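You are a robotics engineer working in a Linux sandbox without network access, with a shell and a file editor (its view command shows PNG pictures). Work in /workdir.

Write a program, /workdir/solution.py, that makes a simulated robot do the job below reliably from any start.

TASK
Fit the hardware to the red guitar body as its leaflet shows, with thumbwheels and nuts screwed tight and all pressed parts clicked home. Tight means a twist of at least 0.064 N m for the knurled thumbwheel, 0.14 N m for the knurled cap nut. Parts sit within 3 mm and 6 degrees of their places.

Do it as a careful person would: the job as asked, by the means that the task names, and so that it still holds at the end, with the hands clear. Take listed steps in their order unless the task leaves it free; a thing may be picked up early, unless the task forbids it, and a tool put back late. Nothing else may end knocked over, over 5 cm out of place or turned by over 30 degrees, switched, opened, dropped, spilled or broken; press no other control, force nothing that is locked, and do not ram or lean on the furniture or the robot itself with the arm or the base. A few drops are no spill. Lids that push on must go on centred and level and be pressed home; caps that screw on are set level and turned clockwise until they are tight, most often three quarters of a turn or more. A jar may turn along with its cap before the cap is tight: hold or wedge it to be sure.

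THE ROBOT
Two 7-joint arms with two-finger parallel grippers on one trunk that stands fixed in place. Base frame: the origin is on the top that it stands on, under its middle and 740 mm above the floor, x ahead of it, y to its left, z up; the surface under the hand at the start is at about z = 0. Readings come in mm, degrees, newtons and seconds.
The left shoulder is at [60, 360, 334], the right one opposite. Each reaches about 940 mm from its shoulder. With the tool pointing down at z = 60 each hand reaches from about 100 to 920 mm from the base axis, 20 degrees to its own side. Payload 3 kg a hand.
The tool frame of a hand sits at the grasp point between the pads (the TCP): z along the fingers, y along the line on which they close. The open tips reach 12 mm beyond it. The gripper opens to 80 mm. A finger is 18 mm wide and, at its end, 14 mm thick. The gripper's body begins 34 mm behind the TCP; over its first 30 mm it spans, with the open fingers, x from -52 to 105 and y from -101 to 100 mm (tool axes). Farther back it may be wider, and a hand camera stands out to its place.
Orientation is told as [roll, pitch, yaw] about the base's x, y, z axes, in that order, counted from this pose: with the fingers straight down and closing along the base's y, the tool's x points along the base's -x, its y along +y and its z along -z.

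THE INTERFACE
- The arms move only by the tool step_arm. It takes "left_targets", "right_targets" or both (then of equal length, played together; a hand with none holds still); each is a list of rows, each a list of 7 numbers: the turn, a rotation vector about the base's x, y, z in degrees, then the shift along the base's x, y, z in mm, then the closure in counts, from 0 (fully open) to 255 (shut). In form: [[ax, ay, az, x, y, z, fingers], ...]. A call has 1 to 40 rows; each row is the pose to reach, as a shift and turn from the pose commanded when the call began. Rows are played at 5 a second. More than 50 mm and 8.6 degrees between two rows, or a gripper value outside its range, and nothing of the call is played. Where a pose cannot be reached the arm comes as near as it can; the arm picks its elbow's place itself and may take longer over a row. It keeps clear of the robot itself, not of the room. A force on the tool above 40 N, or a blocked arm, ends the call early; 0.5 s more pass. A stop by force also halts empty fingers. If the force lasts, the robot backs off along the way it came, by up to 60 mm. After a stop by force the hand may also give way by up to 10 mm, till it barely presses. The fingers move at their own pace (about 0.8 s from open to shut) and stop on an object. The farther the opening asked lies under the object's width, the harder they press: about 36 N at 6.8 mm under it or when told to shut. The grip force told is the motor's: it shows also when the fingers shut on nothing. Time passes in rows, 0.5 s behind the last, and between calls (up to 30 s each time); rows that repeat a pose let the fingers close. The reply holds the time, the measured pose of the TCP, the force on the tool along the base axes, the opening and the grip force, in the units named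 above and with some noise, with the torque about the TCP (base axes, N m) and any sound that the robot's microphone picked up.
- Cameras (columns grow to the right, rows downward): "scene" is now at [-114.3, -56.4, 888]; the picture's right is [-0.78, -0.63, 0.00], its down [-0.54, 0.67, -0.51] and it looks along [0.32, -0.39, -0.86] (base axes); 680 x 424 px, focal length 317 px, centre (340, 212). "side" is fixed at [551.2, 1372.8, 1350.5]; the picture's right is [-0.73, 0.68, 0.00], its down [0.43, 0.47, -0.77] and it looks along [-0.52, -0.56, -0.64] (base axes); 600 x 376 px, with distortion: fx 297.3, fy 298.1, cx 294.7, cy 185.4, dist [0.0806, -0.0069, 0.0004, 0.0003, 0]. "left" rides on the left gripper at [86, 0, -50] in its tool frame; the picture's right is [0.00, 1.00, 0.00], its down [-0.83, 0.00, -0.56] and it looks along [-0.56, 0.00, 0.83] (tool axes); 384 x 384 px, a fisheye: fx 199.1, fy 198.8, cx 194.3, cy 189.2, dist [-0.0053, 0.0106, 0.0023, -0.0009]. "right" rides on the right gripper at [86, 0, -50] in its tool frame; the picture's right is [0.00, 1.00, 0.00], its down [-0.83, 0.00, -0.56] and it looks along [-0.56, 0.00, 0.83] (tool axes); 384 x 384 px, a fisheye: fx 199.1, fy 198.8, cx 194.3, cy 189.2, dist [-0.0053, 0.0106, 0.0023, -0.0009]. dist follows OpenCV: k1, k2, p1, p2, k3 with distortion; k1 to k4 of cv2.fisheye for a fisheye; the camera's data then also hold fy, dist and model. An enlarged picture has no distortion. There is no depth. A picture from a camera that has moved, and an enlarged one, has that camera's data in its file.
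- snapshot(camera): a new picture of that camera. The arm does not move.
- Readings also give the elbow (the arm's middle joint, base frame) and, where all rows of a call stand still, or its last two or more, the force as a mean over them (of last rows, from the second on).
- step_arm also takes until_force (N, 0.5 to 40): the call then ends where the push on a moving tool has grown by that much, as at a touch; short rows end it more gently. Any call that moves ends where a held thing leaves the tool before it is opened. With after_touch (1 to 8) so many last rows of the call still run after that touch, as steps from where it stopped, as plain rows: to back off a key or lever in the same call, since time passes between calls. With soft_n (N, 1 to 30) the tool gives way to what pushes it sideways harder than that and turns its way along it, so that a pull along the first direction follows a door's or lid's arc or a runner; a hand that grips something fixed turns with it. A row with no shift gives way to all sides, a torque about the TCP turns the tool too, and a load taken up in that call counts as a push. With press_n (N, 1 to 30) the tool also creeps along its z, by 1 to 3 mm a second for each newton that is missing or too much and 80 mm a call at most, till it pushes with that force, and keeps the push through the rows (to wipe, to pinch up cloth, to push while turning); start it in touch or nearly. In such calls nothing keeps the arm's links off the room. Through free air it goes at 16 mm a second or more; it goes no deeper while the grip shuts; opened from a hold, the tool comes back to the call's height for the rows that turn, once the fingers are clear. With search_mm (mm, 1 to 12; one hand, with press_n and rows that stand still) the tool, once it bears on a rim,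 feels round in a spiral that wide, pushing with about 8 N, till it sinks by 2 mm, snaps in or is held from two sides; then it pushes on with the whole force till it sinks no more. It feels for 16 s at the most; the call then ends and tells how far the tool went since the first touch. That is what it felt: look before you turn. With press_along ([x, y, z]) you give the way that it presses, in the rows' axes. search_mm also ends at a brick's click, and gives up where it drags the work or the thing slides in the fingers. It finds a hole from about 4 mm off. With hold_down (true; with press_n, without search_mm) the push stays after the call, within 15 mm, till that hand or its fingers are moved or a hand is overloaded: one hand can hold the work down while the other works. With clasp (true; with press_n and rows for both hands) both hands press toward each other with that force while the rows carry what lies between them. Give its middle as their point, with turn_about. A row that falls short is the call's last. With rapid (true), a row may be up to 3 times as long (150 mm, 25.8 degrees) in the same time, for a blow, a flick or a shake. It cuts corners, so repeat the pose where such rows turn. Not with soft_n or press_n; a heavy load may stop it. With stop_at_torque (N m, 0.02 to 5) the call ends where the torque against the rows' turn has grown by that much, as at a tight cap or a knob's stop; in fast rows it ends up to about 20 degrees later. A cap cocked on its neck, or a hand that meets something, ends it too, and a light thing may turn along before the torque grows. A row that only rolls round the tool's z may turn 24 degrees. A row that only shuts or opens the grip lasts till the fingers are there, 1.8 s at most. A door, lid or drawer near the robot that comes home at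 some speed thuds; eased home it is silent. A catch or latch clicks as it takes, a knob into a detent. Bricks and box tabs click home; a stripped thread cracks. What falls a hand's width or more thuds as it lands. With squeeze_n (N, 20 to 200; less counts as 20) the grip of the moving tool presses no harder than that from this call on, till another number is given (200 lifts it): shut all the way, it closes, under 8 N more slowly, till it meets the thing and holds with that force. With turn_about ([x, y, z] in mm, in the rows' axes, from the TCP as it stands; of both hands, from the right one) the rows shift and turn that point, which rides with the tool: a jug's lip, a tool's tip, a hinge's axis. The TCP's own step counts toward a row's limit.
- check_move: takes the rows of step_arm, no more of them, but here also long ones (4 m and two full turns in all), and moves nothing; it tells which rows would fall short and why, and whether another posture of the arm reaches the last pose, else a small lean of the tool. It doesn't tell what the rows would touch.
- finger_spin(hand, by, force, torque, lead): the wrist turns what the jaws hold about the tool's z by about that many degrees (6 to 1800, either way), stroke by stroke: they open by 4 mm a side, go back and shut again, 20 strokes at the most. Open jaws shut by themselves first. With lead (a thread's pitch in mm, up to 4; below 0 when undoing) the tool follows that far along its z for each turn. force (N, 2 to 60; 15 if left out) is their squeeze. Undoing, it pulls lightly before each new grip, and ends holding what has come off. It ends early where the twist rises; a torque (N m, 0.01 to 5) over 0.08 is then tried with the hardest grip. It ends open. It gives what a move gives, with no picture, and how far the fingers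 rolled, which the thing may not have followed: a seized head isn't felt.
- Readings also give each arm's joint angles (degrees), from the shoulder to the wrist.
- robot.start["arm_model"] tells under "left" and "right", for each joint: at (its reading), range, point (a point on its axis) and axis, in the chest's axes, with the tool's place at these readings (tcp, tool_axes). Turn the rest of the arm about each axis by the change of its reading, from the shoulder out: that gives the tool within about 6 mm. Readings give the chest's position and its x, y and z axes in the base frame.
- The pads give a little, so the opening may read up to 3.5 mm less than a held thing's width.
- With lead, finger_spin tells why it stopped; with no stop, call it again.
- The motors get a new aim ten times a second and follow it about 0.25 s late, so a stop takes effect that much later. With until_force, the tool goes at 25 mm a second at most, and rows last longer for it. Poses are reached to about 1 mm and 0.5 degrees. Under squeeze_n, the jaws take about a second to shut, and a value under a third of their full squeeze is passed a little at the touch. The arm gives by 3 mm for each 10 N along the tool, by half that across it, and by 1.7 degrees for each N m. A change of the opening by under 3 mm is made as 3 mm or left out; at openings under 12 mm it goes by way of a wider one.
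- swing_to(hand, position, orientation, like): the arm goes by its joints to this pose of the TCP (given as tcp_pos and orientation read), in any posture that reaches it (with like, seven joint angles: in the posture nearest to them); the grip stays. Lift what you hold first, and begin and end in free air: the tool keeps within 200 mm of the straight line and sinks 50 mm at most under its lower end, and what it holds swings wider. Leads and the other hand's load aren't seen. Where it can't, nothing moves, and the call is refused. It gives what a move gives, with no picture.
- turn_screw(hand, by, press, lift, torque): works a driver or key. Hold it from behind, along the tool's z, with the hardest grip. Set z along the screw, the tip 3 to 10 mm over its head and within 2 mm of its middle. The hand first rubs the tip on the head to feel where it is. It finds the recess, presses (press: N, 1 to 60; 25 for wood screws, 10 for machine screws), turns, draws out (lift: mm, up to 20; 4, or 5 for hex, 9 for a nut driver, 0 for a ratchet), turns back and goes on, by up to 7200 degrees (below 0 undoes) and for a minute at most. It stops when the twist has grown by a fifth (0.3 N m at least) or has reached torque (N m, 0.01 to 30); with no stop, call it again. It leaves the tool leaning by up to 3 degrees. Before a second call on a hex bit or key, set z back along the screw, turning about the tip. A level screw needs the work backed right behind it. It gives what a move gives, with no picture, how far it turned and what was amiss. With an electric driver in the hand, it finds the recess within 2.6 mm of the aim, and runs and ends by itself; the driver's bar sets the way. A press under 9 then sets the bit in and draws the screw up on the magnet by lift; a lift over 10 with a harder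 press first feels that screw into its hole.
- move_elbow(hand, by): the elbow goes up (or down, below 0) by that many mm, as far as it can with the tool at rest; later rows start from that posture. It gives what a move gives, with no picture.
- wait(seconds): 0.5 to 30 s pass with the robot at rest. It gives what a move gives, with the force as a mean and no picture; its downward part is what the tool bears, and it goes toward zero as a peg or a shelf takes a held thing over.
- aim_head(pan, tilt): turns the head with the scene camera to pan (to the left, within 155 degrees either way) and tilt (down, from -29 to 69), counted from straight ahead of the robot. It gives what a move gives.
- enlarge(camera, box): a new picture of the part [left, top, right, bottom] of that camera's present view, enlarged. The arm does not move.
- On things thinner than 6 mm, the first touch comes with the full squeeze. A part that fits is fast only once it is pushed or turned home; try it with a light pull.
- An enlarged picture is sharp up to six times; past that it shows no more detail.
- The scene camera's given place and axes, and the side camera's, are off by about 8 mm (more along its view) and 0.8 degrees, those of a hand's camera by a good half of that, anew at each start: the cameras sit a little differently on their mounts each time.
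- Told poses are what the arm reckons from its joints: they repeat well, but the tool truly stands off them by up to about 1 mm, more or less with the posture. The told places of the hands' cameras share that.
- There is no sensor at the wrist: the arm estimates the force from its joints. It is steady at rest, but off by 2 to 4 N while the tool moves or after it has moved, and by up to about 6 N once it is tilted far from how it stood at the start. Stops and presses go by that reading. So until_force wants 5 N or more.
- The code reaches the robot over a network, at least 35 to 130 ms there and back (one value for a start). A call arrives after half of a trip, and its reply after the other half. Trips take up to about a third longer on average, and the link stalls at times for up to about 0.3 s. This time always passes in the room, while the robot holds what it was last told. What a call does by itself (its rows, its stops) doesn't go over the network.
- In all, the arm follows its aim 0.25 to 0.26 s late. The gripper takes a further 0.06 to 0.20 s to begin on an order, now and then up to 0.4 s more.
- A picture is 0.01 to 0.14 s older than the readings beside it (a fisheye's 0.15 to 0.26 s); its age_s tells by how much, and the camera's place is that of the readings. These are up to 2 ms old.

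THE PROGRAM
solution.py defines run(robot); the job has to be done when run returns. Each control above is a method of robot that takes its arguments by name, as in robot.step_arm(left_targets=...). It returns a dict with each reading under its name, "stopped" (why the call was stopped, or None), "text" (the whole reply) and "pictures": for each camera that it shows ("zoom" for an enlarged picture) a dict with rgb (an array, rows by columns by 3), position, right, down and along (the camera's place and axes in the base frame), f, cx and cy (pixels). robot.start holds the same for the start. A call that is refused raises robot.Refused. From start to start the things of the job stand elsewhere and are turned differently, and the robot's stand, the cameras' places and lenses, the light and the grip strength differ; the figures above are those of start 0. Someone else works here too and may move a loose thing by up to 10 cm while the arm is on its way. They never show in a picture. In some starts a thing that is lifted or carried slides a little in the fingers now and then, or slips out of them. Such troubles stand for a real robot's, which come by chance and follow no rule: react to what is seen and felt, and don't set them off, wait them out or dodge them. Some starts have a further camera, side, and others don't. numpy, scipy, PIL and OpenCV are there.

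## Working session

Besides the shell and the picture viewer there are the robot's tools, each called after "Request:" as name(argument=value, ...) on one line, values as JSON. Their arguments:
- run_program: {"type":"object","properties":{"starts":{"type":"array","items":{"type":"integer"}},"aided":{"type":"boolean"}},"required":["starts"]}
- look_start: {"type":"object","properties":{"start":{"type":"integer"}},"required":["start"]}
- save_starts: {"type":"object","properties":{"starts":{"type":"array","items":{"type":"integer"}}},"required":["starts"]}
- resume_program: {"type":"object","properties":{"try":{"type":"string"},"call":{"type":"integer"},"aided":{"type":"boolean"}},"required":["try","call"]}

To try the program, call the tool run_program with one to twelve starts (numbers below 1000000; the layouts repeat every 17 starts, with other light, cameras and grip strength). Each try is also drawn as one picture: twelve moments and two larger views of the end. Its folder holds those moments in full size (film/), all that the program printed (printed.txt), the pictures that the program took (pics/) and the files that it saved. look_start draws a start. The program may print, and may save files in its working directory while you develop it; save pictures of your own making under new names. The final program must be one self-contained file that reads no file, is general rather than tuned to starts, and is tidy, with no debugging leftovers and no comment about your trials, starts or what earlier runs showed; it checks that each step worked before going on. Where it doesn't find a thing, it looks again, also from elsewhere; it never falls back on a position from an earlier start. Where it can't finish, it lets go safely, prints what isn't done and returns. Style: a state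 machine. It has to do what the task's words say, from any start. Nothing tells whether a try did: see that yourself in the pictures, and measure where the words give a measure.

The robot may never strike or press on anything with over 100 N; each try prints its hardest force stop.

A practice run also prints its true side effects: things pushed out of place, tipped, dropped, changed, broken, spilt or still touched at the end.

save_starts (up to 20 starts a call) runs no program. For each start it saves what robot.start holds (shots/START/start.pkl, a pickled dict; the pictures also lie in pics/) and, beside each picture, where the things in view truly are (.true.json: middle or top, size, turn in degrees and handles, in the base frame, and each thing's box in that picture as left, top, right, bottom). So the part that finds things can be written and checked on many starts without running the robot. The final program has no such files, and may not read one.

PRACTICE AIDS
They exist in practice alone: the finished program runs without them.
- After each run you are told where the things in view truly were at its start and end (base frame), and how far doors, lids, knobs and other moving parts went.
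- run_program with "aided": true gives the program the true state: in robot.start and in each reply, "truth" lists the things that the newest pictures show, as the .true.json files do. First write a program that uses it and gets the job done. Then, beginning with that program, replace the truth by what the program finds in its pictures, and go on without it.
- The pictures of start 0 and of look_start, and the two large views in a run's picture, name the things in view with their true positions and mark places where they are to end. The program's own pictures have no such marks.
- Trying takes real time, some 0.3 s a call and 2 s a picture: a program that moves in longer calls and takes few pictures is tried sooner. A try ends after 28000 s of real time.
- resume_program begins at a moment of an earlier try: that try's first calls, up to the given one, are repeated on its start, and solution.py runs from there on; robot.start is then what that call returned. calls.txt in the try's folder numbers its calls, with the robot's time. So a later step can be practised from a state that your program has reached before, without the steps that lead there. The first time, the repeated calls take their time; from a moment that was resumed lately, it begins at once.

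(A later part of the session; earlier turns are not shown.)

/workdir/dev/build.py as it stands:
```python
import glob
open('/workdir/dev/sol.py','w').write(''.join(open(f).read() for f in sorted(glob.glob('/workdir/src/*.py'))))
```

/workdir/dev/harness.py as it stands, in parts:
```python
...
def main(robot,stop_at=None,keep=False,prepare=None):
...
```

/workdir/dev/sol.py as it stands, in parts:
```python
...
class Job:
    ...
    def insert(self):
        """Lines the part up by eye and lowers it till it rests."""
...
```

```bash
cd /workdir && cat src/50_arm.py
```

```text
# ---------------------------------------------------------------------------------- the arms

HOVER = 140      # the height of the TCP at which journeys begin and end


class Arm:
    """Plans and makes the moves of one arm, and takes the pictures of its camera."""

    TRAVEL_FLOOR = 88        # all that travels stays above the guitar and what is fitted to it
    JOINT_COST = np.array([1, 1, 1, 1, 0.7, 0.5, 0.25])
    PARKED = {"right": (0, -45, 0, 95, 0, 90, 0), "left": (-62, -40, 0, 145, 0, 75, 0)}

    def __init__(self, robot, side, room):
        self.robot, self.side, self.room = robot, side, room
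        self.kinematics = Kinematics(robot.start, side)
        self.foot = self.kinematics.shoulder[:2, 3]
        room.arm_feet.append(self.foot)
        self.lens = robot.start["pictures"][side]
        self.reply = robot.start
        self.error = np.zeros(9)
        self.calibrated = False
        self.other = None
        self.rest = self.joints      # how this arm stands while the other one works
        self.arrival = self.joints   # where its last journey ended
        self.way = UP                # how the hand gets back up from where it works
        self.closure = 0
        self.settled = True
        self.snapped = False
        self.refused = []
        self.load = np.zeros((0, 3))
        self.skin = np.vstack([box_skin(low, high, 30) for low, high in hand_boxes(80)[1:8]])
        self.random = np.random.default_rng(0)

    def read(self, name):
        return self.reply[f"{self.side}_{name}"]

    @property
    def tool(self):
        roll, pitch, yaw = self.read("orientation")
        return pose(*self.read("tcp_pos"), yaw=yaw, pitch=pitch, roll=roll) @ FINGERS_DOWN

    @property
    def joints(self):
        return np.array(self.read("joint angles"), float)

    # -- planning

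    def bulk(self):
        """Centres and radii of balls that cover the arm and its hand at rest."""
        frames = self.kinematics.frames(self.rest)
        hand = carry(frames[0, -1], np.array([(0, -60, -60), (0, 60, -60), (60, 0, -55), (0, 0, -30)]))
        return np.r_[self.kinematics.balls(frames)[0], hand], np.r_[self.kinematics.BALLS[:, 4], [62] * 4]

    def clearance(self, q, travelling=True):
        """How far the arm keeps from the room, the other arm and itself, for each row of joint angles."""
        frames = self.kinematics.frames(q)
        balls, link, radius = self.kinematics.balls(frames), *self.kinematics.BALLS[:, [0, 4]].T
        hand = carry(frames[:, -1], np.r_[self.skin, self.load])
        points = np.concatenate([balls[:, link > 1], hand], 1)
        radii = np.r_[radius[link > 1], np.zeros(hand.shape[1])]
        outer = np.r_[link[link > 1] > 5, np.ones(hand.shape[1], bool)]
        others, other_radii = self.other.bulk()
        links = radii > 0
        free = [(self.room.distance(points) - radii - np.where(outer, 3, 10) * links)[:, links | travelling].min(1),
                (points[..., 2] - radii - self.TRAVEL_FLOOR)[:, ~outer | travelling].min(1),
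                ball_gap(points, radii, others[None], other_radii) - (22 if travelling else 8),
                ball_gap(points[:, outer], radii[outer], balls[:, link < 3], radius[link < 3]),
                ball_gap(balls[:, link == 5], radius[link == 5], balls[:, link < 3], radius[link < 3]) - 20]
        free += [np.linalg.norm((np.atleast_2d(q) - bad) * self.JOINT_COST, axis=1) - 8 for bad in self.refused]
        return np.min(free, 0)

    def plan(self, first, *onward):
        """The best posture at `first` from which the tool can go on through the other poses, and its cost."""
        postures = self.kinematics.postures(first, 3)
        q = postures = postures[np.abs(postures[:, 4]) < 115]
        if not len(q):
            return None, np.inf
        free, slack = self.clearance(q), self.kinematics.room_to_limits(q)
        for T in onward:
            good = free > 3
            if not good.any():
                return None, np.inf
            postures, free, slack = postures[good], free[good], slack[good]
            q, reached = self.kinematics.follow(q[good], T)
            free = np.minimum(free, np.where(reached, self.clearance(q, travelling=False), -1))
            slack = np.minimum(slack, self.kinematics.room_to_limits(q))
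        cost = (0.3 * np.linalg.norm((postures - self.joints) * self.JOINT_COST, axis=1)
                + 0.4 * np.abs(postures[:, [0, 2, 4]]).sum(1)
                + 8 * np.maximum(0, 12 - slack) + 2 * np.maximum(0, 30 - free))
        cost[(free <= 3) | (slack <= 2)] = np.inf
        return (postures[cost.argmin()], cost.min()) if np.isfinite(cost.min()) else (None, np.inf)

    def passable(self, a, b):
        """Whether the joints can go straight from a to b; ends that lie close to something may be left."""
        share = np.linspace(0, 1, 3 + int(np.abs((b - a) * self.JOINT_COST).max() / 2))[:, None]
        free = self.clearance(a + share * (b - a))
        return (free >= np.minimum(8, min(free[0], free[-1]) - 1)).all()

    def route(self, goal):
        """Postures that lead to the goal: a tree is grown from each end until the two meet."""
        trees = [[[self.joints]], [[goal]]]
        low, high = self.kinematics.low + 6, self.kinematics.high - 6
        meeting = [trees[0][0], trees[1][0]]
        for attempt in range(4000):
            if meeting and self.passable(meeting[0][-1], meeting[1][-1]):
                return self.shorten(meeting[0] + meeting[1][::-1])
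            share = self.random.random()
            aim = self.joints + share * (goal - self.joints) + self.random.normal(0, min(90, 12 + attempt / 3), 7)
            aim, meeting = np.clip(aim, low, high), None
            branch = self.nearest(trees[attempt % 2], aim)
            step = aim - branch[-1]
            new = branch[-1] + step * min(1, 45 / np.linalg.norm(step * self.JOINT_COST))
            if self.clearance(new)[0] > 8 and self.passable(branch[-1], new):
                trees[attempt % 2].append(branch + [new])
                meeting = [self.nearest(tree, new) for tree in trees]
        raise Setback(f"the {self.side} arm finds no way")

    def nearest(self, tree, q):
        return tree[np.linalg.norm((np.array([branch[-1] for branch in tree]) - q) * self.JOINT_COST, axis=1).argmin()]

    def shorten(self, path):
        short = [path[0]]
        while len(path) > 1:
            far = next(k for k in range(len(path) - 1, 0, -1) if k == 1 or self.passable(path[0], path[k]))
            path = path[far:]
            short.append(path[0])
        return short

    # -- moving

    def call(self, name, **arguments):
        try:
            self.reply = getattr(self.robot, name)(**arguments)
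        except self.robot.Refused as refusal:
            raise Setback(f"{name} was refused: {refusal}")
        self.settled = name == "wait"
        self.snapped |= "snap" in self.reply["text"].partition("heard")[2]
        return self.reply["stopped"]

    def settle(self):
        if not self.settled:
            self.call("wait", seconds=0.5)

    def swing(self, q):
        """One stage of a journey, in halves if need be; False if the robot will not take that posture."""
        T = self.kinematics.frames(q)[0, -1] @ FINGERS_DOWN
        angles = Rotation.from_matrix(T[:3, :3]).as_euler("xyz", degrees=True)
        try:
            stopped = self.call("swing_to", hand=self.side, position=T[:3, 3].tolist(), orientation=angles.tolist(),
                                like=q.tolist())
        except Setback:
            if np.abs(q - self.joints).max() > 12:
                return self.swing((self.joints + q) / 2) and self.swing(q)
            self.refused.append(q)
            return False
        if stopped:
            raise Setback(f"the swing was stopped: {stopped}")
        return np.abs(self.joints - q).max() < 30

    def travel(self, goal):
        """Swings to a posture through free air, in stages short enough to stay on the checked path."""
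        for _ in range(6):
            if self.clearance(goal)[0] < 0:
                break
            path, stages = self.route(goal), []
            for a, b in zip(path, path[1:]):
                stages += list(np.linspace(a, b, 2 + int(np.abs((b - a) * self.JOINT_COST).max() / 45))[1:])
            if all(self.swing(q) for q in stages):
                self.refused, self.arrival, self.way = [], goal, UP
                return self.settle()
        raise Setback(f"the {self.side} arm cannot swing there")

    def go(self, *choices):
        """Travels to the first of these tool poses that the arm can take; False if there is none."""
        for T in choices:
            posture, _ = self.plan(T)
            if posture is not None:
                self.travel(posture)
                return True
        return False

    def park(self):
        self.rest = np.array(self.PARKED[self.side], float)
        self.travel(self.rest)

    def rows(self, target, pace, start=None):
        start = self.tool if start is None else start
        step = np.r_[turn_between(start, target), target[:3, 3] - start[:3, 3]]
        count = int(np.ceil(max(np.linalg.norm(step[3:]) / pace, np.linalg.norm(step[:3]) / 7, 1)))
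        return [[*(step * k / count).tolist(), self.closure] for k in range(1, count + 1)]

    def play(self, rows, **options):
        return self.call("step_arm", **{f"{self.side}_targets": rows}, **options)

    def move(self, target, pace=30, **options):
        """Moves the tool in a straight line at `pace` mm a row; returns why it stopped, if it did."""
        while True:
            rows = self.rows(target, pace)
            stopped = self.play(rows[:40], **options)
            if stopped or len(rows) <= 40:
                return stopped

    def glide(self, target, pace=30):
        """A straight move that has to get there untouched."""
        stopped = self.move(target, pace)
        if stopped or np.linalg.norm(self.tool[:3, 3] - target[:3, 3]) > 12:
            raise Setback(f"the move fell short: {stopped or 'out of reach'}")

    def ease(self, target, pace=30, within=0.25):
        """Moves the tool to a pose and takes up what the motors fall short by."""
        for _ in range(4):
            self.settle()
            if (np.linalg.norm(self.tool[:3, 3] - target[:3, 3]) < 4 * within
                    and max(apart(self.tool, target), np.linalg.norm(turn_between(self.tool, target))) < within):
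                break
            self.glide(target, pace)

    def rise(self, height=HOVER):
        """Draws the hand back up; if the arm cannot do that in a straight line, to where its last journey ended."""
        if self.tool[2, 3] < height - 1:
            stopped = self.move(pose(*(height - self.tool[2, 3]) * self.way) @ self.tool)
            if stopped or (self.tool[2, 3] < height - 12 and not self.swing(self.arrival)):
                raise Setback(f"the hand does not get up: {stopped or 'out of reach'}")

    def press(self, force, rows=8, **options):
        return self.play([[0, 0, 0, 0, 0, 0, self.closure]] * rows, press_n=force, **options)

    def relax(self):
        """Takes back the push that is left after a touch or a press."""
        self.settle()
        if self.read("ft_force")[2] > 6:
            self.move(raised(self.tool, 0.3 * (self.read("ft_force")[2] - 2)), pace=3)

    def set_gap(self, gap):
        self.closure = int(np.clip(round(255 * (1 - gap / 80)), 0, 255))
        self.play([[0, 0, 0, 0, 0, 0, self.closure]])

    # -- looking

    def look(self, point, half):
        """A picture that reaches about `half` mm round a point."""
        self.settle()
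        local = carry(inverse(self.tool @ CAMERA @ twist(self.error[:6])), np.array(point, float))
        corners = (local[:2] + half * np.linalg.norm(local) / local[2] * np.array([(-1, -1), (-1, 1), (1, -1), (1, 1)]))
        off_axis = np.linalg.norm(corners, axis=1, keepdims=True)
        pixels = self.lens["f"] * unit(corners) * np.arctan2(off_axis, local[2]) + (self.lens["cx"], self.lens["cy"])
        size = self.lens["rgb"].shape[0]
        side = int(np.clip(np.ptp(pixels, axis=0).mean(), size / 6, size))
        left, top = np.clip(np.round(pixels.mean(0) - side / 2), 0, size - side).astype(int).tolist()
        reply = self.robot.enlarge(camera=self.side, box=[left, top, left + side, top + side])
        return View(reply["pictures"]["zoom"], self.error, self.read("finger_gap"))

    def in_sight(self, q, point):
        """Whether the camera sees a point past the room and both arms."""
        frames = self.kinematics.frames(q)
        eye = (frames[0, -1] @ CAMERA)[:3, 3]
        ray = (eye + np.linspace(0.1, 0.9, 17)[:, None] * (point - eye))[None]
        own = self.kinematics.BALLS[:, 0] < 5
        others, radii = self.other.bulk()
        return min(self.room.distance(ray).min() + 10, ball_gap(ray, np.zeros(17), others[None], radii)[0],
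                   ball_gap(ray, np.zeros(17), self.kinematics.balls(frames)[:, own], self.kinematics.BALLS[own, 4])[0]) > 0

    def face(self, point, distance, yaws=range(-135, 181, 45), slants=(0, 15, 30, 45)):
        """Takes the camera to where it looks down on a point, as steeply as it can; False if it cannot."""
        point, best, chosen = np.array(point, float), np.inf, None
        for slant in slants:
            for yaw, bearing in itertools.product(yaws, range(0, 360, 45) if slant else [0]):
                if 4 * slant >= best:
                    break
                ray = pose(yaw=bearing, pitch=slant)[:3, 2]
                aim = twist((0, 0, 0, *(slant * np.cross(UP, ray) / max(np.hypot(*ray[:2]), 1e-9))))
                camera = aim @ pose(yaw=yaw, pitch=24) @ FINGERS_DOWN @ CAMERA
                camera[:3, 3] = point + distance * ray
                q, cost = self.plan(camera @ inverse(CAMERA))
                cost += 4 * slant
                if cost < best and self.in_sight(q, point):
                    best, chosen = cost, q
        if chosen is not None:
            self.travel(chosen)
        return chosen is not None


def ball_gap(points, radii, centres, centre_radii):
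    """The least gap between two sets of balls, for each row."""
    square = dot(points, points)[:, :, None] + dot(centres, centres)[:, None] - 2 * points @ np.swapaxes(centres, 1, 2)
    return (np.sqrt(np.maximum(square, 0)) - radii[:, None] - centre_radii).min((1, 2))
```

```bash
cd /workdir && cat src/60_grasp.py; cat dev/harness.py; cat dev/sl.sh
```

```text
# ---------------------------------------------------------------------------------- choosing grasps

@dataclass
class Grasp:
    """A way to take a part, or with `push` a way to nudge it: the tool's pose in the part's frame, and its opening.

    A nudge meets the part's side or, as a `drag`, its crown. The arm and its posture are filled in once it is chosen.
    """
    grip: Grip
    tool: np.ndarray
    gap: float
    cost: float
    push: np.ndarray = None
    drag: bool = False
    arm: Arm = None
    posture: np.ndarray = None


def way_out(room, tools):
    """The tool's shift for each mm that it rises: straight up, but near an arm's foot also outward, along the pads."""
    offsets = tools[..., None, :2, 3] - room.arm_feet
    distances = np.linalg.norm(offsets, axis=-1, keepdims=True)
    outward = (offsets / distances * (distances < 270)).sum(-2)
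    along = unit(tools[..., :2, 0])
    slope = np.maximum(0.35, dot(outward, tools[..., :2, 2]) / tools[..., 2, 2])
    sideways = (slope * dot(outward, along))[..., None] * along
    return np.concatenate([sideways, np.ones_like(sideways[..., :1])], -1)


def backed(room, tools, height):
    """Tool poses, drawn back on their way out by a height."""
    tools = tools.copy()
    tools[..., :3, 3] += np.asarray(height)[..., None] * way_out(room, tools)
    return tools


def way_in(room, tools):
    """The poses from the end of a journey down to the tool's pose."""
    return [backed(room, tools, np.maximum(HOVER - tools[..., 2, 3], 45)), backed(room, tools, 35), tools]


def crowding(clearance):
    return np.where(clearance > 0.5, 8, 60) * np.maximum(0, 6 - clearance) ** 2


def bite(grip, tool):
    """How far into the pads a grip's faces reach, for a tool pose in the grip's frame."""
    x, _, z = ((grip.face - tool[:3, 3]) @ tool[:3, :3]).T
    return np.minimum(9 - np.abs(x), 12 - z).max()


def make_grasp(grip, turn, x, tips, skew=0.0, pitch=0.0, aside=0.0):
    """The grasp at a grip with the hand turned, shifted along the faces, skewed and pitched.

    A hand that stands `aside` opens wider, and draws the part to its middle as it shuts.
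    """
    height = tips + 4 * np.cos(np.radians(pitch)) + 9 * abs(np.sin(np.radians(pitch)))
    tool = pose(x, 0, height, yaw=skew, pitch=pitch) @ pose(z=8) @ FINGERS_DOWN
    gap = np.clip((grip.width + 18 * abs(np.sin(np.radians(skew)))) / np.cos(np.radians(skew)) + 7, 14, 80)
    aside = np.clip(aside, gap / 2 - 40, 40 - gap / 2)
    cost = 2 * abs(x) + 0.08 * pitch ** 2 + 0.25 * skew ** 2 + 3 * abs(aside) + 25 * max(0, 5.5 - bite(grip, tool)) ** 2.5
    return Grasp(grip, grip.frame @ pose(yaw=turn) @ tool @ pose(y=aside), gap + 2 * abs(aside), cost)


FINGERTIP = box_skin(np.array((-9, 0, 12)), np.array((9, 14.5, 12)), 1.5)


def make_nudge(kind, drag, bearing, length, yaw, pitch, roll, opening, x, y):
    """A stroke with one fingertip, or with both if the `opening` is small; its sign tells which finger.

    A drag meets the part's crown at x, y; a push comes x across the part's middle, at the height y.
    """
    gap = min(abs(opening), 80) * (abs(opening) > 45)
    tips = (FINGERTIP + (0, gap / 2, 0)) * (1, np.sign(opening), 1) if gap else FINGERTIP * (1, 2, 1) - (0, 14.5, 0)
    tool, stroke = pose(yaw=yaw, pitch=pitch, roll=roll) @ FINGERS_DOWN, pose(yaw=bearing)
    tips = carry(tool, tips)
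    shift = -np.r_[tips[:, :2].mean(0), tips[:, 2].min()]
    if drag:
        shift += (x * (kind.crown.length / 2 + 8), y * (kind.crown.width / 2 + 8), 0)
        outside = np.maximum(kind.crown.distance(tips + shift) + 2, 0)
        nearest = np.argmin(100 * outside + tips[:, 2] + 0.01 * tips @ stroke[:3, 0])
        contact = tips[nearest] + shift
        shift[2] += kind.crown.top - contact[2]
        tipping = kind.body.distance(contact + 0.5 * kind.crown.top * stroke[:3, 0])
        cost = 60 + 150 * outside[nearest] + 40 * max(0, tipping + 1) + 10 * contact[2]
    else:
        shift += 12 * x * stroke[:3, 1] + (1.2 + abs(y) * (kind.body.top - 3.7)) * UP
        along, across, height = ((tips + shift) @ stroke[:3, :3]).T
        off_middle = np.abs(across + np.array([[-2.5], [0], [2.5]])) / kind.radius
        ahead = along + kind.radius * np.sqrt(1 - np.minimum(off_middle, 1) ** 2)
        ahead -= 100 * np.maximum(off_middle - 0.95, 0) + 100 * np.maximum(height - kind.body.top + 2.2, 0)
        glance = off_middle[range(3), ahead.argmax(1)].mean()
        length = min(length, 6 + 7 / (glance + 0.02))
        shift -= (max(ahead[1].max(), along.min()) + 3) * stroke[:3, 0]
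        cost = 400 * glance ** 2 + 4 * shift[2] + 150 * max(0, height.min() - kind.body.top + 3)
    tool[:3, 3] = shift
    return Grasp(None, tool, gap, cost + 0.06 * (pitch ** 2 + roll ** 2), push=(length + 3 * (not drag)) * stroke[:3, 0], drag=drag)


def cheapest(arm, options, tries=60):
    """Of (cost, tool pose, item) options, the one that the arm does best: its whole cost, posture and item."""
    best, tried = (np.inf, None, None), []
    for cost, tool, item in sorted(options, key=lambda option: option[0]):
        if cost + 40 > best[0] or len(tried) > tries:
            break
        if any(np.abs(tool - other)[:3, :3].max() < 0.06 and apart(tool, other) < 5 for other in tried):
            continue
        posture, effort = arm.plan(*way_in(arm.room, tool))
        tried.append(tool)
        if cost + effort < best[0]:
            best = cost + effort, posture, item
    return best


class Approach:
    """Finds the best way to get at a part among its surroundings."""

    def __init__(self, arms, room, part, random):
        self.arms, self.room, self.part, self.random = arms, room, part, random
        self.relief = Relief(room, part.pose[:3, 3], part)

    def best_of(self, arm, grasps, surcharge=0):
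        options = [(grasp.cost, self.part.pose @ grasp.tool, grasp) for grasp in grasps if grasp.cost < 1200]
        cost, posture, grasp = cheapest(arm, options)
        return replace(grasp or Grasp(None, None, 0, 0), cost=cost + surcharge, arm=arm, posture=posture)

    def to_fit(self):
        """The best grasp for fitting the part; its cost is infinite if there is none."""
        return self.best_of(self.arms[0], self.square(self.arms[0]))

    def to_move(self):
        """The best grasp or nudge for getting the part to a better place."""
        best, (right, left) = self.to_fit(), self.arms
        for surcharge, arm, draw in ((0, right, self.slanted), (100, left, self.slanted),
                                     (300, right, self.nudges), (400, left, self.nudges)):
            if best.cost > surcharge + 150:
                best = min(best, self.best_of(arm, draw(arm), surcharge), key=lambda grasp: grasp.cost)
        return best

    def hardship(self, arms, tools, gaps, part):
        """What tool poses cost for passing things narrowly, for being out of reach and for having been tried in vain."""
        hover, near, _ = way_in(self.room, tools)
        clearance = self.relief.clearance(tools, gaps, part)
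        slanted = (np.linalg.norm(near[:, :2, 3] - tools[:, :2, 3], axis=1) > 1) & (clearance > 0)
        if slanted.any():
            passing = self.relief.clearance((tools + 0.7 * (near - tools))[slanted], gaps[slanted])
            clearance[slanted] = np.minimum(clearance[slanted], passing)
        reach = np.max([np.minimum(arm.kinematics.reach(tools), arm.kinematics.reach(hover)) for arm in arms], 0)
        cost = crowding(clearance) + crowding(reach + 3)
        for place, tried in self.room.tried:
            if apart(place, self.part.pose) < 4:
                cost += 200 * np.exp(-np.square(tools - tried)[:, :3, :3].sum((1, 2)) / 0.1)
        return cost

    def weigh(self, arms, grasps, part):
        """Adds to each grasp's cost what its surroundings make it cost, also by hiding the part from the camera."""
        tools = part.pose @ np.array([grasp.tool for grasp in grasps])
        gaps, widths = np.array([(grasp.gap, grasp.grip.width) for grasp in grasps]).T
        top = carry(part.pose, part.kind.body.top * UP)
        eyes = (backed(self.room, tools, 40) @ CAMERA)[:, None, :3, 3]
        blind = self.relief.distance(top + np.arange(10, 90, 8)[:, None] * unit(eyes - top)).min(1) < 0
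        costs = self.hardship(arms, tools, gaps, part) + crowding(self.relief.finger_clearance(tools, widths) + 4)
        for grasp, cost in zip(grasps, costs + 70 * blind):
            grasp.cost += cost
        return grasps

    def square(self, arm):
        """The grasps that serve to fit the part."""
        kind, lowest = self.part.kind, 0.9 - self.part.pose[2, 3]
        grasps = [replace(make_grasp(grip, turn, x, max(grip.tips, lowest)), cost=2 * abs(x))
                  for grip in kind.grips if grip.tips is not None
                  for turn in range(0, 360, 180 if kind.symmetry else 10) for x in {0, grip.near, -grip.near}]
        return self.weigh([arm], grasps, self.part)

    def breed(self, first, spread, make, brood=250):
        """Draws values about the first ones, then again and again about the best; keeps one for each way of the hand."""
        means, best = first, {}
        for narrowing in (1, *np.geomspace(0.5, 0.02, 11)):
            values = means + narrowing * spread * self.random.normal(size=means.shape)
            for row, grasp in zip(values, make(values)):
                way = tuple(np.round(grasp.tool[:2, :3] * (0, 3, 6)).ravel())
                if way not in best or grasp.cost < best[way][0].cost:
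                    best[way] = grasp, row
            ranked = sorted(best.values(), key=lambda entry: entry[0].cost)
            means = np.resize([row for _, row in ranked[:int(8 + 60 * narrowing)]], (brood, len(spread)))
        return [grasp for grasp, _ in ranked]

    def slanted(self, arm):
        """Grasps for a tight place."""
        kind = self.part.kind

        def make(index, turn, x, rise, skew, pitch, aside):
            grip = kind.grips[int(index)]
            tips = grip.foot + 1 + np.clip(rise, 0, 1) * (grip.top - grip.foot - 3)
            skew = np.clip(skew, -40, 40) * min(1, grip.length / grip.width)
            return make_grasp(grip, turn, x * (grip.length + 14), tips, skew, np.clip(pitch, -56, 56),
                              aside - np.clip(aside, -10, 10))

        first = np.array([(k % len(kind.grips), 180 * self.random.integers(2), 0, 0.3, 0, 0, 0) for k in range(1000)])
        spread = np.array([0, 120 * (not kind.symmetry), 0.3, 0.4, 18, 25, 20])
        return self.breed(first, spread, lambda values: self.weigh([arm], [make(*row) for row in values], self.part))

    @cached_property
    def way_to_go(self):
        """A plan that tells how far the part has to slide from each cell till it lies in the open."""
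        centre, room = self.part.pose[:3, 3], self.room
        grid = ground_grid(centre, 300, 3, centre[2] + 1)
        free = Relief(room, centre, self.part, cell=1).distance(grid, floor=False) - self.part.kind.body.width / 2
        in_the_open = (free > 35) & (room.distance(grid + 60 * UP) > 90) & (room.from_feet(grid) > 130)
        step = np.float32(np.where(free > -3, 3 + np.clip(6 - free, 0, 6), 300))
        far = np.float32(~in_the_open) * 1e4
        for _ in range(140):
            straight, diagonal = (cv2.erode(far, cv2.getStructuringElement(shape, (3, 3)))
                                  for shape in (cv2.MORPH_CROSS, cv2.MORPH_RECT))
            far = np.minimum(far, np.minimum(straight + step, diagonal + 1.41 * step))
        return far

    def nudges(self, arm):
        """Strokes along a free way that bring the part nearer to the open."""
        part, kind = self.part, self.part.kind
        rim = carry(part.pose, at_height(kind.body.outline(4)[0], 2))
        touching = min(self.relief.distance(rim).min(), 2)

        def make(values):
            values = np.clip(values, (0, -np.inf, 6, -np.inf, -45, -25, -90, -1.2, -1), (1, np.inf, 90, np.inf, 45, 25, 90, 1.2, 1))
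            nudges = [make_nudge(kind, *row) for row in values]
            tools, gaps = part.pose @ np.array([nudge.tool for nudge in nudges]), np.array([nudge.gap for nudge in nudges])
            strokes = np.array([nudge.push for nudge in nudges]) @ part.pose[:3, :3].T
            slides = strokes - 3 * unit(strokes) * (1 - values[:, :1])
            gains = self.way_to_go[100, 100] - pick(self.way_to_go, 100 + slides[:, 1::-1] / 3)[:, 0]
            free = self.relief.distance(rim + slides[:, None] * np.linspace(0.1, 1, 7)[:, None, None, None]).min((0, 2))
            costs = (np.array([nudge.cost for nudge in nudges]) + 3000 / np.maximum(gains, 2) + 10 * np.maximum(0, 2 - gains)
                     + 100 * np.maximum(0, touching - 0.7 - free))
            worst = self.hardship([arm], tools, gaps, part)
            for share in (1, 0.5, 0.25, 0.75):
                hopeful = costs + worst < 2500
                if hopeful.any():
                    moved = tools[hopeful]
                    moved[:, :3, 3] += share * strokes[hopeful]
                    worst[hopeful] = np.maximum(worst[hopeful], self.hardship([arm], moved, gaps[hopeful], None))
            for nudge, cost in zip(nudges, costs + worst):
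                nudge.cost = cost
            return nudges

        ways = [drag for drag, fit in ((0, kind in (THUMBWHEEL, CAP_NUT, KNOB)), (1, kind.crown)) if fit]
        spread = np.array([0, 120, 25, 120, 16, 8, 60, 0.5, 0.5])
        return [nudge for drag in ways for nudge in
                self.breed(np.tile((drag, 0, 25, 0, 0, 0, 0, 0, 0), (3000, 1)), spread, make, 500)]


def choose_spot(arm, fitting_arm, room, part, held, gap):
    """A roomy place on the mat to set a part down: the posture above it and the part's pose there."""
    centre = carry(room.guitar, np.array([0.0, 60, -GUITAR_TOP]))
    relief, kind = Relief(room, centre, part, cell=2), part.kind
    spots = ground_grid(centre, (330, 420), 15, 1).reshape(-1, 3)
    room_around = np.minimum(relief.distance(spots, floor=False), room.distance(spots + 150 * UP) - 40) - kind.radius
    reach, own_reach = (np.linalg.norm(spots[:, :2] - one.foot, axis=1) for one in (fitting_arm, arm))
    costs = (3 * np.maximum(0, 75 - room_around) + 3 * np.maximum(0, np.abs(reach - 520) - 190)
             + 0.08 * np.linalg.norm(spots - part.pose[:3, 3], axis=1))
    costs[(room_around < 12) | (np.abs(own_reach - 520) > 240)] = np.inf
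    square = make_grasp(kind.grips[0], 0, 0, max(kind.grips[0].tips, 1)).tool
    options, taken = [], []
    for k in np.argsort(costs)[:400]:
        if np.isfinite(costs[k]) and len(taken) < 14 and all(np.linalg.norm(spots[k] - spot) > 55 for spot in taken):
            taken.append(spots[k])
            poses = pose(*spots[k, :2]) @ offsets(yaw=range(0, 360, 30))
            clearance = np.minimum(relief.clearance(poses @ inverse(held), gap),
                                   relief.clearance(poses @ square, gap))
            options += [(costs[k] + crowding(free - 4), T @ inverse(held), T) for T, free in zip(poses, clearance) if free > 1]
    return cheapest(arm, options)[1:]
# runs the job with logging
import sys,traceback,time,os,re,pickle
sys.path.insert(0,'/workdir/dev')
os.environ.setdefault('OMP_NUM_THREADS','1')
import sol
from sol import *
from tap import Tap
from pfit import draw
cv2.setNumThreads(1)
np.set_printoptions(suppress=True,linewidth=200,precision=2)
N=int(re.search(r'start(\d+)',os.getcwd()).group(1)) if 'start' in os.getcwd() else -1
def vec(T): return np.r_[T[:3,3],Rotation.from_matrix(T[:3,:3]).as_rotvec(degrees=True)]
class Stop(Exception): pass
def main(robot,stop_at=None,keep=False,prepare=None):
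    so=sys.stdout; sys.stdout=open('log.txt','w',buffering=1); t0=time.time(); tap=Tap(robot,keep); job=Job(tap); cur=['']
    fit0=sol.fit_shape
    def fit(views,shape,start,frame,spread,*a):
        T=fit0(views,shape,start,frame,spread,*a)
        if cur[0] not in('SURVEY','SEEK','SIGHT'):
            who=sys._getframe(1).f_code.co_name; v=views[-1]
            print('      #%d %s d'%(tap.n,who),vec(inverse(frame)@T@inverse(start)@frame),'%.2f'%agreement(v,shape,T))
            cv2.imwrite('o%04d_%s.jpg'%(tap.n,who),draw(v,shape,T))
        return T
    sol.fit_shape=fit
    for st in State:
        if st.name=='DONE': continue
        def wrap(st=st,f=getattr(job,st.name.lower())):
            cur[0]=tap.tag=st.name
            if st.name==stop_at: raise Stop
            tap.f.write('== %s\n'%st.name); x=''
            if st.name=='LOCATE': g=job.grasp; x='%s at %s %s c%d %s tilt%d q%s'%(job.part.kind.name,job.part.pose[:3,3].round(),g.arm.side,g.cost,'square' if not job.chores else 'relay' if g.push is None else '%s%s'%('drag' if g.drag else 'push',(job.part.pose[:3,:3]@g.push).round()),180-lean(g.tool),g.posture.round())
            if st.name in('SIGHT','SEEK','PLAN'): x='%s %s'%(job.part.kind.name,job.part.pose[:3,3].round(1))
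            if st.name in('SNAP','SCREW','RELEASE') and job.held is not None: x='h%.1f snapped=%s'%(job.height(),job.arm.snapped)
            print('  [%d %.0fs cpu%.0f] %s %s'%(tap.n,tap.last['clock'],time.process_time(),st.name,x))
            if st.name in('CHOOSE','SURVEY','SEEK','SIGHT'):
                try: pickle.dump(dict(room=job.room,seats=job.seats,errors=[a.error for a in job.arms],cal=[a.calibrated for a in job.arms],side=job.arm.side,surveys=job.surveys,chores=job.chores,part=job.part,strikes=job.strikes,state=st.name),open('s%04d.pkl'%tap.n,'wb'))
                except Exception as e: print('no pickle',e)
            r=f()
            if st.name=='SURVEY': print('   stock:',' '.join('%s(%d,%d,%d)%.2f%s'%(p.kind.name.split()[-1][:5],*p.pose[:3,3].round(),p.score,'*'*(p in job.chores)) for p in job.room.loose))
            if st.name in('SEEK','SIGHT') and r.name=='CHOOSE': print('   stock: found',job.part.pose[:3,3].round(1),'%.0f'%heading(job.part.pose))
            return r
        setattr(job,st.name.lower(),wrap)
    try:
        if prepare: prepare(job)
        job.run()
    except Stop: pass
    except Exception: traceback.print_exc(file=sys.stdout)
    if keep: tap.save(G=job.room.guitar,error=job.arms[0].error)
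    sys.stdout=so
    print('done %d/20, setbacks %d, %.0f s, real %.0f, cpu %.0f'%(sum(s.done for s in job.seats),open('log.txt').read().count('] RECOVER'),tap.last['clock'],time.time()-t0,time.process_time()))
#!/bin/bash
# short log: one line per seat
python3 - "$@" <<'P'
import sys,re
for d in sys.argv[1:]:
    print('=====',d); line=''
    for l in open('/workdir/runs/%s/log.txt'%d):
        l=l.rstrip()
        m=re.match(r'  \[(\d+) (\d+)s cpu\d+\] (\w+) ?(.*)',l)
        if m:
            n,t,s,x=m.groups()
            if s=='CHOOSE': 
                if ' ' in line and not re.search(r'SIGHT@\d+$',line): print(line); line=''
                line=line or '%s/%ss'%(n,t)
            elif s=='LOCATE': line+=' '+re.sub(r' q\[.*','',x).replace(' at ',' ').replace('. ',' ').replace('  ',' ')
            elif s in('SNAP','SCREW','RELEASE'): line+=' %s:%s'%(s[:3],x.replace(' snapped=False','').replace(' snapped=True','!'))
            elif s in('SIGHT','SEEK','SURVEY','RECOVER','SET_DOWN','NUDGE','PRESS','FINISH'): line+=' %s@%s'%(s,n)
        elif l.startswith('      #') or l.startswith('   stock'): pass
        elif l.startswith('Step'): line+=' OK'+l[l.index('fitted')+6:] if 'fitted' in l else l
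        else: line+=' <<%s>>'%l[:200]
    print(line)
P
```

```bash
cd /workdir && python3 dev/build.py && cat > solution.py <<'E'
import sys; sys.path.insert(0,'/workdir/dev')
from harness import *
def run(robot): main(robot,stop_at='CARRY')
E
```

```text
(no output)
```

Request:
run_program(starts=[0,1,3,5])

```text
start 0: the program ran to its end; ended at 551 s after 390 calls; force stops 0; side effects: gb tail is still touched; picture: runs/032_start0/film.png
truly, at the start (base frame, mm): gold pickup middle [143.0, -46.0, 10.0], turned 72.0 degrees; black pickup middle [213.0, -177.0, 10.0], turned 136.0 degrees; preamp battery middle [189.0, -374.0, 9.0], turned 98.0 degrees; guitar bridge middle [194.0, -528.0, 8.0], turned 47.0 degrees; gold tailpiece middle [151.0, -675.0, 7.0], turned 139.0 degrees; cream pickup ring middle [408.0, -82.0, 18.0], turned -81.0 degrees; cream pickup ring middle [421.0, -164.0, 18.0], turned -81.0 degrees; white pickguard middle [509.0, -106.0, 16.0], turned -81.0 degrees; four-pot control panel middle [287.0, -892.0, 15.0], turned 169.0 degrees; black control knob middle [226.0, -633.0, 9.0], turned -38.0 degrees; black control knob middle [291.0, -691.0, 9.0], turned 130.0 degrees; black control knob middle [517.0, -830.0, 9.0], turned -83.0 degrees; toggle switch middle [410.0, -766.0, 19.0], turned -3.0 degrees; orange switch cap middle [466.0, -819.0, 31.0], turned -91.0 degrees; gold output jack middle [233.0, -723.0, 13.0], turned 173.0 degrees; knurled thumbwheel middle [295.0, -751.0, 4.0], turned 135.0 degrees
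truly, at the end (base frame, mm): gold pickup middle [186.0, -62.0, 10.0], turned 60.0 degrees; black pickup middle [334.0, -812.0, 10.0], turned 90.0 degrees; preamp battery middle [304.0, -135.0, 9.0], turned 91.0 degrees; guitar bridge middle [49.0, -818.0, 8.0], turned -180.0 degrees; gold tailpiece middle [151.0, -675.0, 133.0], turned 139.0 degrees; cream pickup ring middle [408.0, -82.0, 18.0], turned -81.0 degrees; cream pickup ring middle [421.0, -164.0, 18.0], turned -81.0 degrees; white pickguard middle [509.0, -106.0, 16.0], turned -81.0 degrees; four-pot control panel middle [287.0, -892.0, 15.0], turned 169.0 degrees; black control knob middle [226.0, -633.0, 9.0], turned -38.0 degrees; black control knob middle [291.0, -691.0, 9.0], turned 130.0 degrees; black control knob middle [517.0, -830.0, 9.0], turned -83.0 degrees; toggle switch middle [410.0, -766.0, 19.0], turned -3.0 degrees; orange switch cap middle [466.0, -819.0, 31.0], turned -91.0 degrees; gold output jack middle [233.0, -723.0, 13.0], turned 173.0 degrees; knurled thumbwheel middle [295.0, -751.0, 4.0], turned 135.0 degrees
done 0/20, setbacks 1, 550 s, real 490, cpu 38

start 1: the program ran to its end; ended at 402 s after 299 calls; force stops 0; side effects: gb tail is still touched; picture: runs/032_start1/film.png
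truly, at the start (base frame, mm): gold pickup middle [273.0, -34.0, 10.0], turned 69.0 degrees; black pickup middle [673.0, -174.0, 10.0], turned -65.0 degrees; preamp battery middle [281.0, -281.0, 9.0], turned 80.0 degrees; guitar bridge middle [184.0, -698.0, 8.0], turned 25.0 degrees; gold tailpiece middle [159.0, -587.0, 7.0], turned -161.0 degrees; cream pickup ring middle [396.0, -162.0, 18.0], turned -90.0 degrees; cream pickup ring middle [396.0, -246.0, 18.0], turned -90.0 degrees; white pickguard middle [492.0, -202.0, 16.0], turned -90.0 degrees; four-pot control panel middle [205.0, -794.0, 15.0], turned -179.0 degrees; black control knob middle [588.0, -792.0, 9.0], turned 40.0 degrees; black control knob middle [586.0, -746.0, 9.0], turned -173.0 degrees; black control knob middle [295.0, -696.0, 9.0], turned 13.0 degrees; black control knob middle [457.0, -881.0, 9.0], turned -78.0 degrees; toggle switch middle [384.0, -730.0, 26.0], turned 162.0 degrees; gold output jack middle [662.0, -736.0, 13.0], turned -30.0 degrees; knurled cap nut middle [383.0, -39.0, 8.0], turned 90.0 degrees
truly, at the end (base frame, mm): gold pickup middle [273.0, -34.0, 10.0], turned 69.0 degrees; black pickup middle [633.0, -164.0, 10.0], turned -151.0 degrees; preamp battery middle [604.0, -93.0, 9.0], turned -151.0 degrees; guitar bridge middle [184.0, -698.0, 8.0], turned 25.0 degrees; gold tailpiece middle [48.0, -692.0, 133.0], turned 180.0 degrees; cream pickup ring middle [396.0, -162.0, 18.0], turned -90.0 degrees; cream pickup ring middle [396.0, -246.0, 18.0], turned -90.0 degrees; white pickguard middle [492.0, -202.0, 16.0], turned -90.0 degrees; four-pot control panel middle [205.0, -794.0, 15.0], turned -179.0 degrees; black control knob middle [588.0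, -792.0, 9.0], turned 40.0 degrees; black control knob middle [295.0, -696.0, 9.0], turned 13.0 degrees; black control knob middle [457.0, -881.0, 9.0], turned -78.0 degrees; toggle switch middle [365.0, -828.0, 19.0], turned 170.0 degrees; orange switch cap middle [473.0, -816.0, 31.0], turned -97.0 degrees; gold output jack middle [50.0, -828.0, 13.0], turned 147.0 degrees; knurled thumbwheel middle [390.0, -723.0, 4.0], turned -103.0 degrees
done 0/20, setbacks 0, 402 s, real 393, cpu 28

start 3: the program ran to its end; ended at 584 s after 394 calls; force stops 5, the hardest at 40 N; side effects: none; picture: runs/032_start3/film.png
truly, at the start (base frame, mm): gold pickup middle [246.0, 20.0, 10.0], turned -166.0 degrees; black pickup middle [201.0, -203.0, 10.0], turned -35.0 degrees; preamp battery middle [184.0, -397.0, 9.0], turned -84.0 degrees; guitar bridge middle [266.0, -704.0, 8.0], turned -83.0 degrees; gold tailpiece middle [156.0, -602.0, 7.0], turned -12.0 degrees; cream pickup ring middle [363.0, 16.0, 18.0], turned -77.0 degrees; cream pickup ring middle [382.0, -66.0, 18.0], turned -77.0 degrees; white pickguard middle [466.0, -2.0, 16.0], turned -77.0 degrees; four-pot control panel middle [320.0, -760.0, 15.0], turned 0.0 degrees; black control knob middle [549.0, -700.0, 9.0], turned -26.0 degrees; black control knob middle [343.0, -806.0, 9.0], turned 12.0 degrees; toggle switch middle [532.0, -632.0, 19.0], turned 19.0 degrees; gold output jack middle [361.0, -605.0, 13.0], turned 59.0 degrees; knurled thumbwheel middle [408.0, -629.0, 4.0], turned -126.0 degrees; knurled cap nut middle [437.0, -179.0, 8.0], turned 83.0 degrees; knurled cap nut middle [572.0, 1.0, 8.0], turned 77.0 degrees
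truly, at the end (base frame, mm): gold pickup middle [246.0, 20.0, 10.0], turned -166.0 degrees; black pickup middle [201.0, -203.0, 10.0], turned -35.0 degrees; preamp battery middle [184.0, -397.0, 9.0], turned -84.0 degrees; cream pickup ring middle [363.0, 16.0, 18.0], turned -77.0 degrees; cream pickup ring middle [382.0, -66.0, 18.0], turned -77.0 degrees; white pickguard middle [466.0, -2.0, 16.0], turned -77.0 degrees; four-pot control panel middle [320.0, -760.0, 15.0], turned 0.0 degrees; black control knob middle [549.0, -700.0, 9.0], turned -26.0 degrees; black control knob middle [626.0, -763.0, 9.0], turned -6.0 degrees; black control knob middle [592.0, -664.0, 9.0], turned 174.0 degrees; toggle switch middle [532.0, -632.0, 19.0], turned 19.0 degrees; orange switch cap middle [471.0, -774.0, 31.0], turned -84.0 degrees; gold output jack middle [361.0, -605.0, 13.0], turned 59.0 degrees; knurled thumbwheel middle [408.0, -629.0, 4.0], turned -126.0 degrees; knurled cap nut middle [437.0, -179.0, 8.0], turned 83.0 degrees; knurled thumbwheel middle [81.0, -704.0, 4.0], turned -173.0 degrees
done 0/20, setbacks 30, 584 s, real 554, cpu 98

start 5: the program ran to its end; ended at 701 s after 486 calls; force stops 0; side effects: gb tail is still touched; picture: runs/032_start5/film.png
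truly, at the start (base frame, mm): gold pickup middle [153.0, 92.0, 10.0], turned -156.0 degrees; black pickup middle [403.0, 199.0, 10.0], turned -14.0 degrees; preamp battery middle [177.0, -64.0, 9.0], turned 112.0 degrees; guitar bridge middle [213.0, -434.0, 8.0], turned 180.0 degrees; gold tailpiece middle [186.0, -603.0, 7.0], turned 102.0 degrees; cream pickup ring middle [345.0, 48.0, 18.0], turned -99.0 degrees; cream pickup ring middle [332.0, -35.0, 18.0], turned -99.0 degrees; white pickguard middle [434.0, -7.0, 16.0], turned -99.0 degrees; four-pot control panel middle [298.0, -666.0, 15.0], turned 5.0 degrees; black control knob middle [505.0, -578.0, 9.0], turned 64.0 degrees; black control knob middle [255.0, -477.0, 9.0], turned -66.0 degrees; black control knob middle [346.0, -564.0, 9.0], turned -165.0 degrees; black control knob middle [313.0, -519.0, 9.0], turned -145.0 degrees; toggle switch middle [599.0, -600.0, 19.0], turned -151.0 degrees; gold output jack middle [537.0, -682.0, 13.0], turned -108.0 degrees; knurled thumbwheel middle [521.0, -536.0, 4.0], turned 100.0 degrees
truly, at the end (base frame, mm): gold pickup middle [153.0, 92.0, 10.0], turned -156.0 degrees; black pickup middle [403.0, 199.0, 10.0], turned -14.0 degrees; preamp battery middle [177.0, -64.0, 9.0], turned 112.0 degrees; guitar bridge middle [604.0, 93.0, 8.0], turned 121.0 degrees; gold tailpiece middle [186.0, -602.0, 132.0], turned 103.0 degrees; cream pickup ring middle [345.0, 48.0, 18.0], turned -99.0 degrees; cream pickup ring middle [332.0, -35.0, 18.0], turned -99.0 degrees; white pickguard middle [434.0, -7.0, 16.0], turned -99.0 degrees; four-pot control panel middle [298.0, -666.0, 15.0], turned 5.0 degrees; black control knob middle [505.0, -578.0,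 9.0], turned 64.0 degrees; black control knob middle [289.0, -598.0, 9.0], turned -6.0 degrees; black control knob middle [346.0, -564.0, 9.0], turned -165.0 degrees; black control knob middle [313.0, -519.0, 9.0], turned -145.0 degrees; toggle switch middle [599.0, -600.0, 19.0], turned -151.0 degrees; gold output jack middle [537.0, -682.0, 13.0], turned -108.0 degrees; knurled thumbwheel middle [521.0, -536.0, 4.0], turned 100.0 degrees
done 0/20, setbacks 4, 701 s, real 629, cpu 100
```

```bash
cd /workdir && dev/sl.sh 032_start0 032_start1 032_start3 032_start5
```

```text
===== 032_start0
 SURVEY@31
112/155s SIGHT@112 thumbwheel [ 591 -740  0.] right c94 relay tilt1 SET_DOWN@138
146/218s SIGHT@146 bridge [ 193 -527  0.] right c240 relay tilt8 SET_DOWN@172
182/268s SIGHT@182 cap nut [ 421 -278  0.] right c46 relay tilt2 SET_DOWN@209
218/319s SIGHT@218 battery [ 188 -374  0.] left c313 relay tilt10 <<PICK (battery): the fingers shut to 0.0 mm>> RECOVER@258 SEEK@261
273/404s SIGHT@273 battery [ 184 -283  0.] right c216 relay tilt38 SET_DOWN@293
301/439s SIGHT@301 black pickup [ 212 -177  0.] right c103 relay tilt25 SET_DOWN@325
336/483s SIGHT@336 gold pickup [143 -48  0.] right c152 relay tilt4 SET_DOWN@363
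371/527s tailpiece [ 151 -674  0.] right c128 square tilt0
===== 032_start1
 SURVEY@31
112/147s SIGHT@112 tailpiece [ 158 -587  0.] right c184 relay tilt5 SET_DOWN@136
144/204s SIGHT@144 battery [ 281 -281  0.] right c159 relay tilt25 SET_DOWN@167
175/248s SIGHT@175 black pickup [ 673 -174  0.] right c131 relay tilt1 SET_DOWN@197
206/288s SIGHT@206 toggle switch [ 384 -730  7.] right c35 relay tilt0 SET_DOWN@233
241/330s SIGHT@241 output jack [ 662 -737  0.] right c208 relay tilt10 SET_DOWN@268
278/381s tailpiece [ 50 -692  0.] right c97 square tilt0
===== 032_start3
 SURVEY@32
110/144s SIGHT@110 thumbwheel [ 502 -566  0.] right c986 push[-10 -14 -0.] tilt17 NUDGE@124 SIGHT@131 thumbwheel [ 502 -566  0.] right c774 push[-24 -15 -0.] tilt19 NUDGE@143 SIGHT@155 thumbwheel [ 479 -572  0.] right c749 push[-14 -10 -0.] tilt20 NUDGE@167 SIGHT@176 thumbwheel [ 475 -573  0.] right c534 push[-55 -19 -0.] tilt6 NUDGE@188 SIGHT@200 thumbwheel [ 445 -573  0.] right c474 relay tilt4 <<PICK (thumbwheel): the hand does not get up: stopped in row 3 (right hand): the held thing left the tool; the commanded pose is now the measured one>> RECOVER@222 SEEK@225
232/348s thumbwheel [ 434 -575  0.] right c449 relay tilt4 <<PICK (thumbwheel): the hand does not get up: stopped in row 2 (right hand): the force on the tool passed its limit at 40 N (the readings are from after the stop); the commanded pose is now the measure>> RECOVER@253 <<RECOVER (thumbwheel): the hand does not get up: stopped in row 2 (right hand): the force on the tool passed its limit at 40 N (the readings are from after the stop); the commanded pose is now the meas>> RECOVER@256 <<RECOVER (thumbwheel): the hand does not get up: stopped in row 2 (right hand): the force on the tool passed its limit at 40 N (the readings are from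 after the stop); the commanded pose is now the meas>> RECOVER@259 <<RECOVER (thumbwheel): the hand does not get up: stopped in row 2 (right hand): the force on the tool passed its limit at 40 N (the readings are from after the stop); the commanded pose is now the meas>> RECOVER@262 <<RECOVER (thumbwheel): the hand does not get up: stopped in row 2 (right hand): the force on the tool passed its limit at 40 N (the readings are from after the stop); the commanded pose is now the meas>> RECOVER@265 SURVEY@268
354/500s SIGHT@354 thumbwheel [ 435 -578  0.] right c229 relay tilt7 SET_DOWN@380 <<SET_DOWN (thumbwheel): the move fell short: stopped in row 4 (right hand): the arm was blocked (hand on something outside); the commanded pose is now the measured one>> RECOVER@384 SET_DOWN@385 <<SET_DOWN (thumbwheel): there is no free place for it>> RECOVER@385 SET_DOWN@385 <<SET_DOWN (thumbwheel): there is no free place for it>> RECOVER@385 SET_DOWN@385 <<SET_DOWN (thumbwheel): there is no free place for it>> RECOVER@385 SET_DOWN@385 <<SET_DOWN (thumbwheel): there is no free place for it>> RECOVER@385 SET_DOWN@385 <<SET_DOWN (thumbwheel): there is no free place for it>> RECOVER@385 SET_DOWN@385 <<SET_DOWN (thumbwheel): there is no free place for it>> RECOVER@385 SET_DOWN@385 <<SET_DOWN (thumbwheel): there is no free place for it>> RECOVER@385 SET_DOWN@385 <<SET_DOWN (thumbwheel): there is no free place for it>> RECOVER@385 SET_DOWN@385 <<SET_DOWN (thumbwheel): there is no free place for it>> RECOVER@385 SET_DOWN@385 <<SET_DOWN (thumbwheel): there is no free place for it>> RECOVER@385 SET_DOWN@385 <<SET_DOWN (thumbwheel): there is no free place for it>> RECOVER@385 SET_DOWN@385 <<SET_DOWN (thumbwheel): there is no free place for it>> RECOVER@385 SET_DOWN@385 <<SET_DOWN (thumbwheel): there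 is no free place for it>> RECOVER@385 SET_DOWN@385 <<SET_DOWN (thumbwheel): there is no free place for it>> RECOVER@385 SET_DOWN@385 <<SET_DOWN (thumbwheel): there is no free place for it>> RECOVER@385 SET_DOWN@385 <<SET_DOWN (thumbwheel): there is no free place for it>> RECOVER@385 SET_DOWN@385 <<SET_DOWN (thumbwheel): there is no free place for it>> RECOVER@385 SET_DOWN@385 <<SET_DOWN (thumbwheel): there is no free place for it>> RECOVER@385 SET_DOWN@385 <<SET_DOWN (thumbwheel): there is no free place for it>> RECOVER@385 SET_DOWN@385 <<SET_DOWN (thumbwheel): there is no free place for it>> RECOVER@385 SET_DOWN@385 <<SET_DOWN (thumbwheel): there is no free place for it>> RECOVER@385 SET_DOWN@385 <<SET_DOWN (thumbwheel): there is no free place for it>> RECOVER@385 SET_DOWN@385 <<SET_DOWN (thumbwheel): there is no free place for it>> RECOVER@385 SET_DOWN@385 <<SET_DOWN (thumbwheel): there is no free place for it>> FINISH@385 <<Not done: tailpiece, thumbwheel, thumbwheel, bridge, cap nut, cap nut, battery, black pickup, gold pickup, pickguard, pickup ring, pickup ring, toggle switch, output jack, control panel, switch cap, k>>
===== 032_start5
 SURVEY@31
113/147s SIGHT@113 thumbwheel [ 210 -315  0.] left c293 relay tilt1 <<LOCATE (thumbwheel): the left arm cannot swing there>> RECOVER@149 SEEK@151
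164/236s thumbwheel [ 210 -316  0.] left c382 relay tilt0 SET_DOWN@191
200/283s SIGHT@200 bridge [ 212 -433  0.] right c326 relay tilt34 SET_DOWN@233
245/349s SIGHT@245 cap nut [ 519 -261  0.] right c1102 push[ 8 16 -0.] tilt13 NUDGE@260 <<NUDGE (cap nut): the hand did not get down to it>> RECOVER@269 SEEK@271
279/397s cap nut [ 519 -260  0.] right c1146 push[ 0 22 -0.] tilt13 NUDGE@287 <<NUDGE (cap nut): the hand did not get down to it>> RECOVER@291 SEEK@293
300/433s cap nut [ 519 -261  0.] right c1398 push[11 18 -0.] tilt15 NUDGE@309 SIGHT@321 cap nut [ 528 -247  0.] right c1381 push[-0 9 0.] tilt11 NUDGE@335 SIGHT@342 cap nut [ 528 -239  0.] right c1416 push[-2 15 -0.] tilt13 NUDGE@354 SIGHT@366 cap nut [ 528 -239  0.] right c1455 push[-3 16 -0.] tilt14 NUDGE@378 <<NUDGE (cap nut): the hand did not get down to it>> RECOVER@384 SEEK@386
394/579s SIGHT@394 cap nut [556 -16  0.] right c72 relay tilt7 SET_DOWN@420
428/637s SIGHT@428 knob [ 255 -476  0.] right c184 relay tilt25 SET_DOWN@454
463/682s tailpiece [ 185 -602  0.] right c282 square tilt0
```

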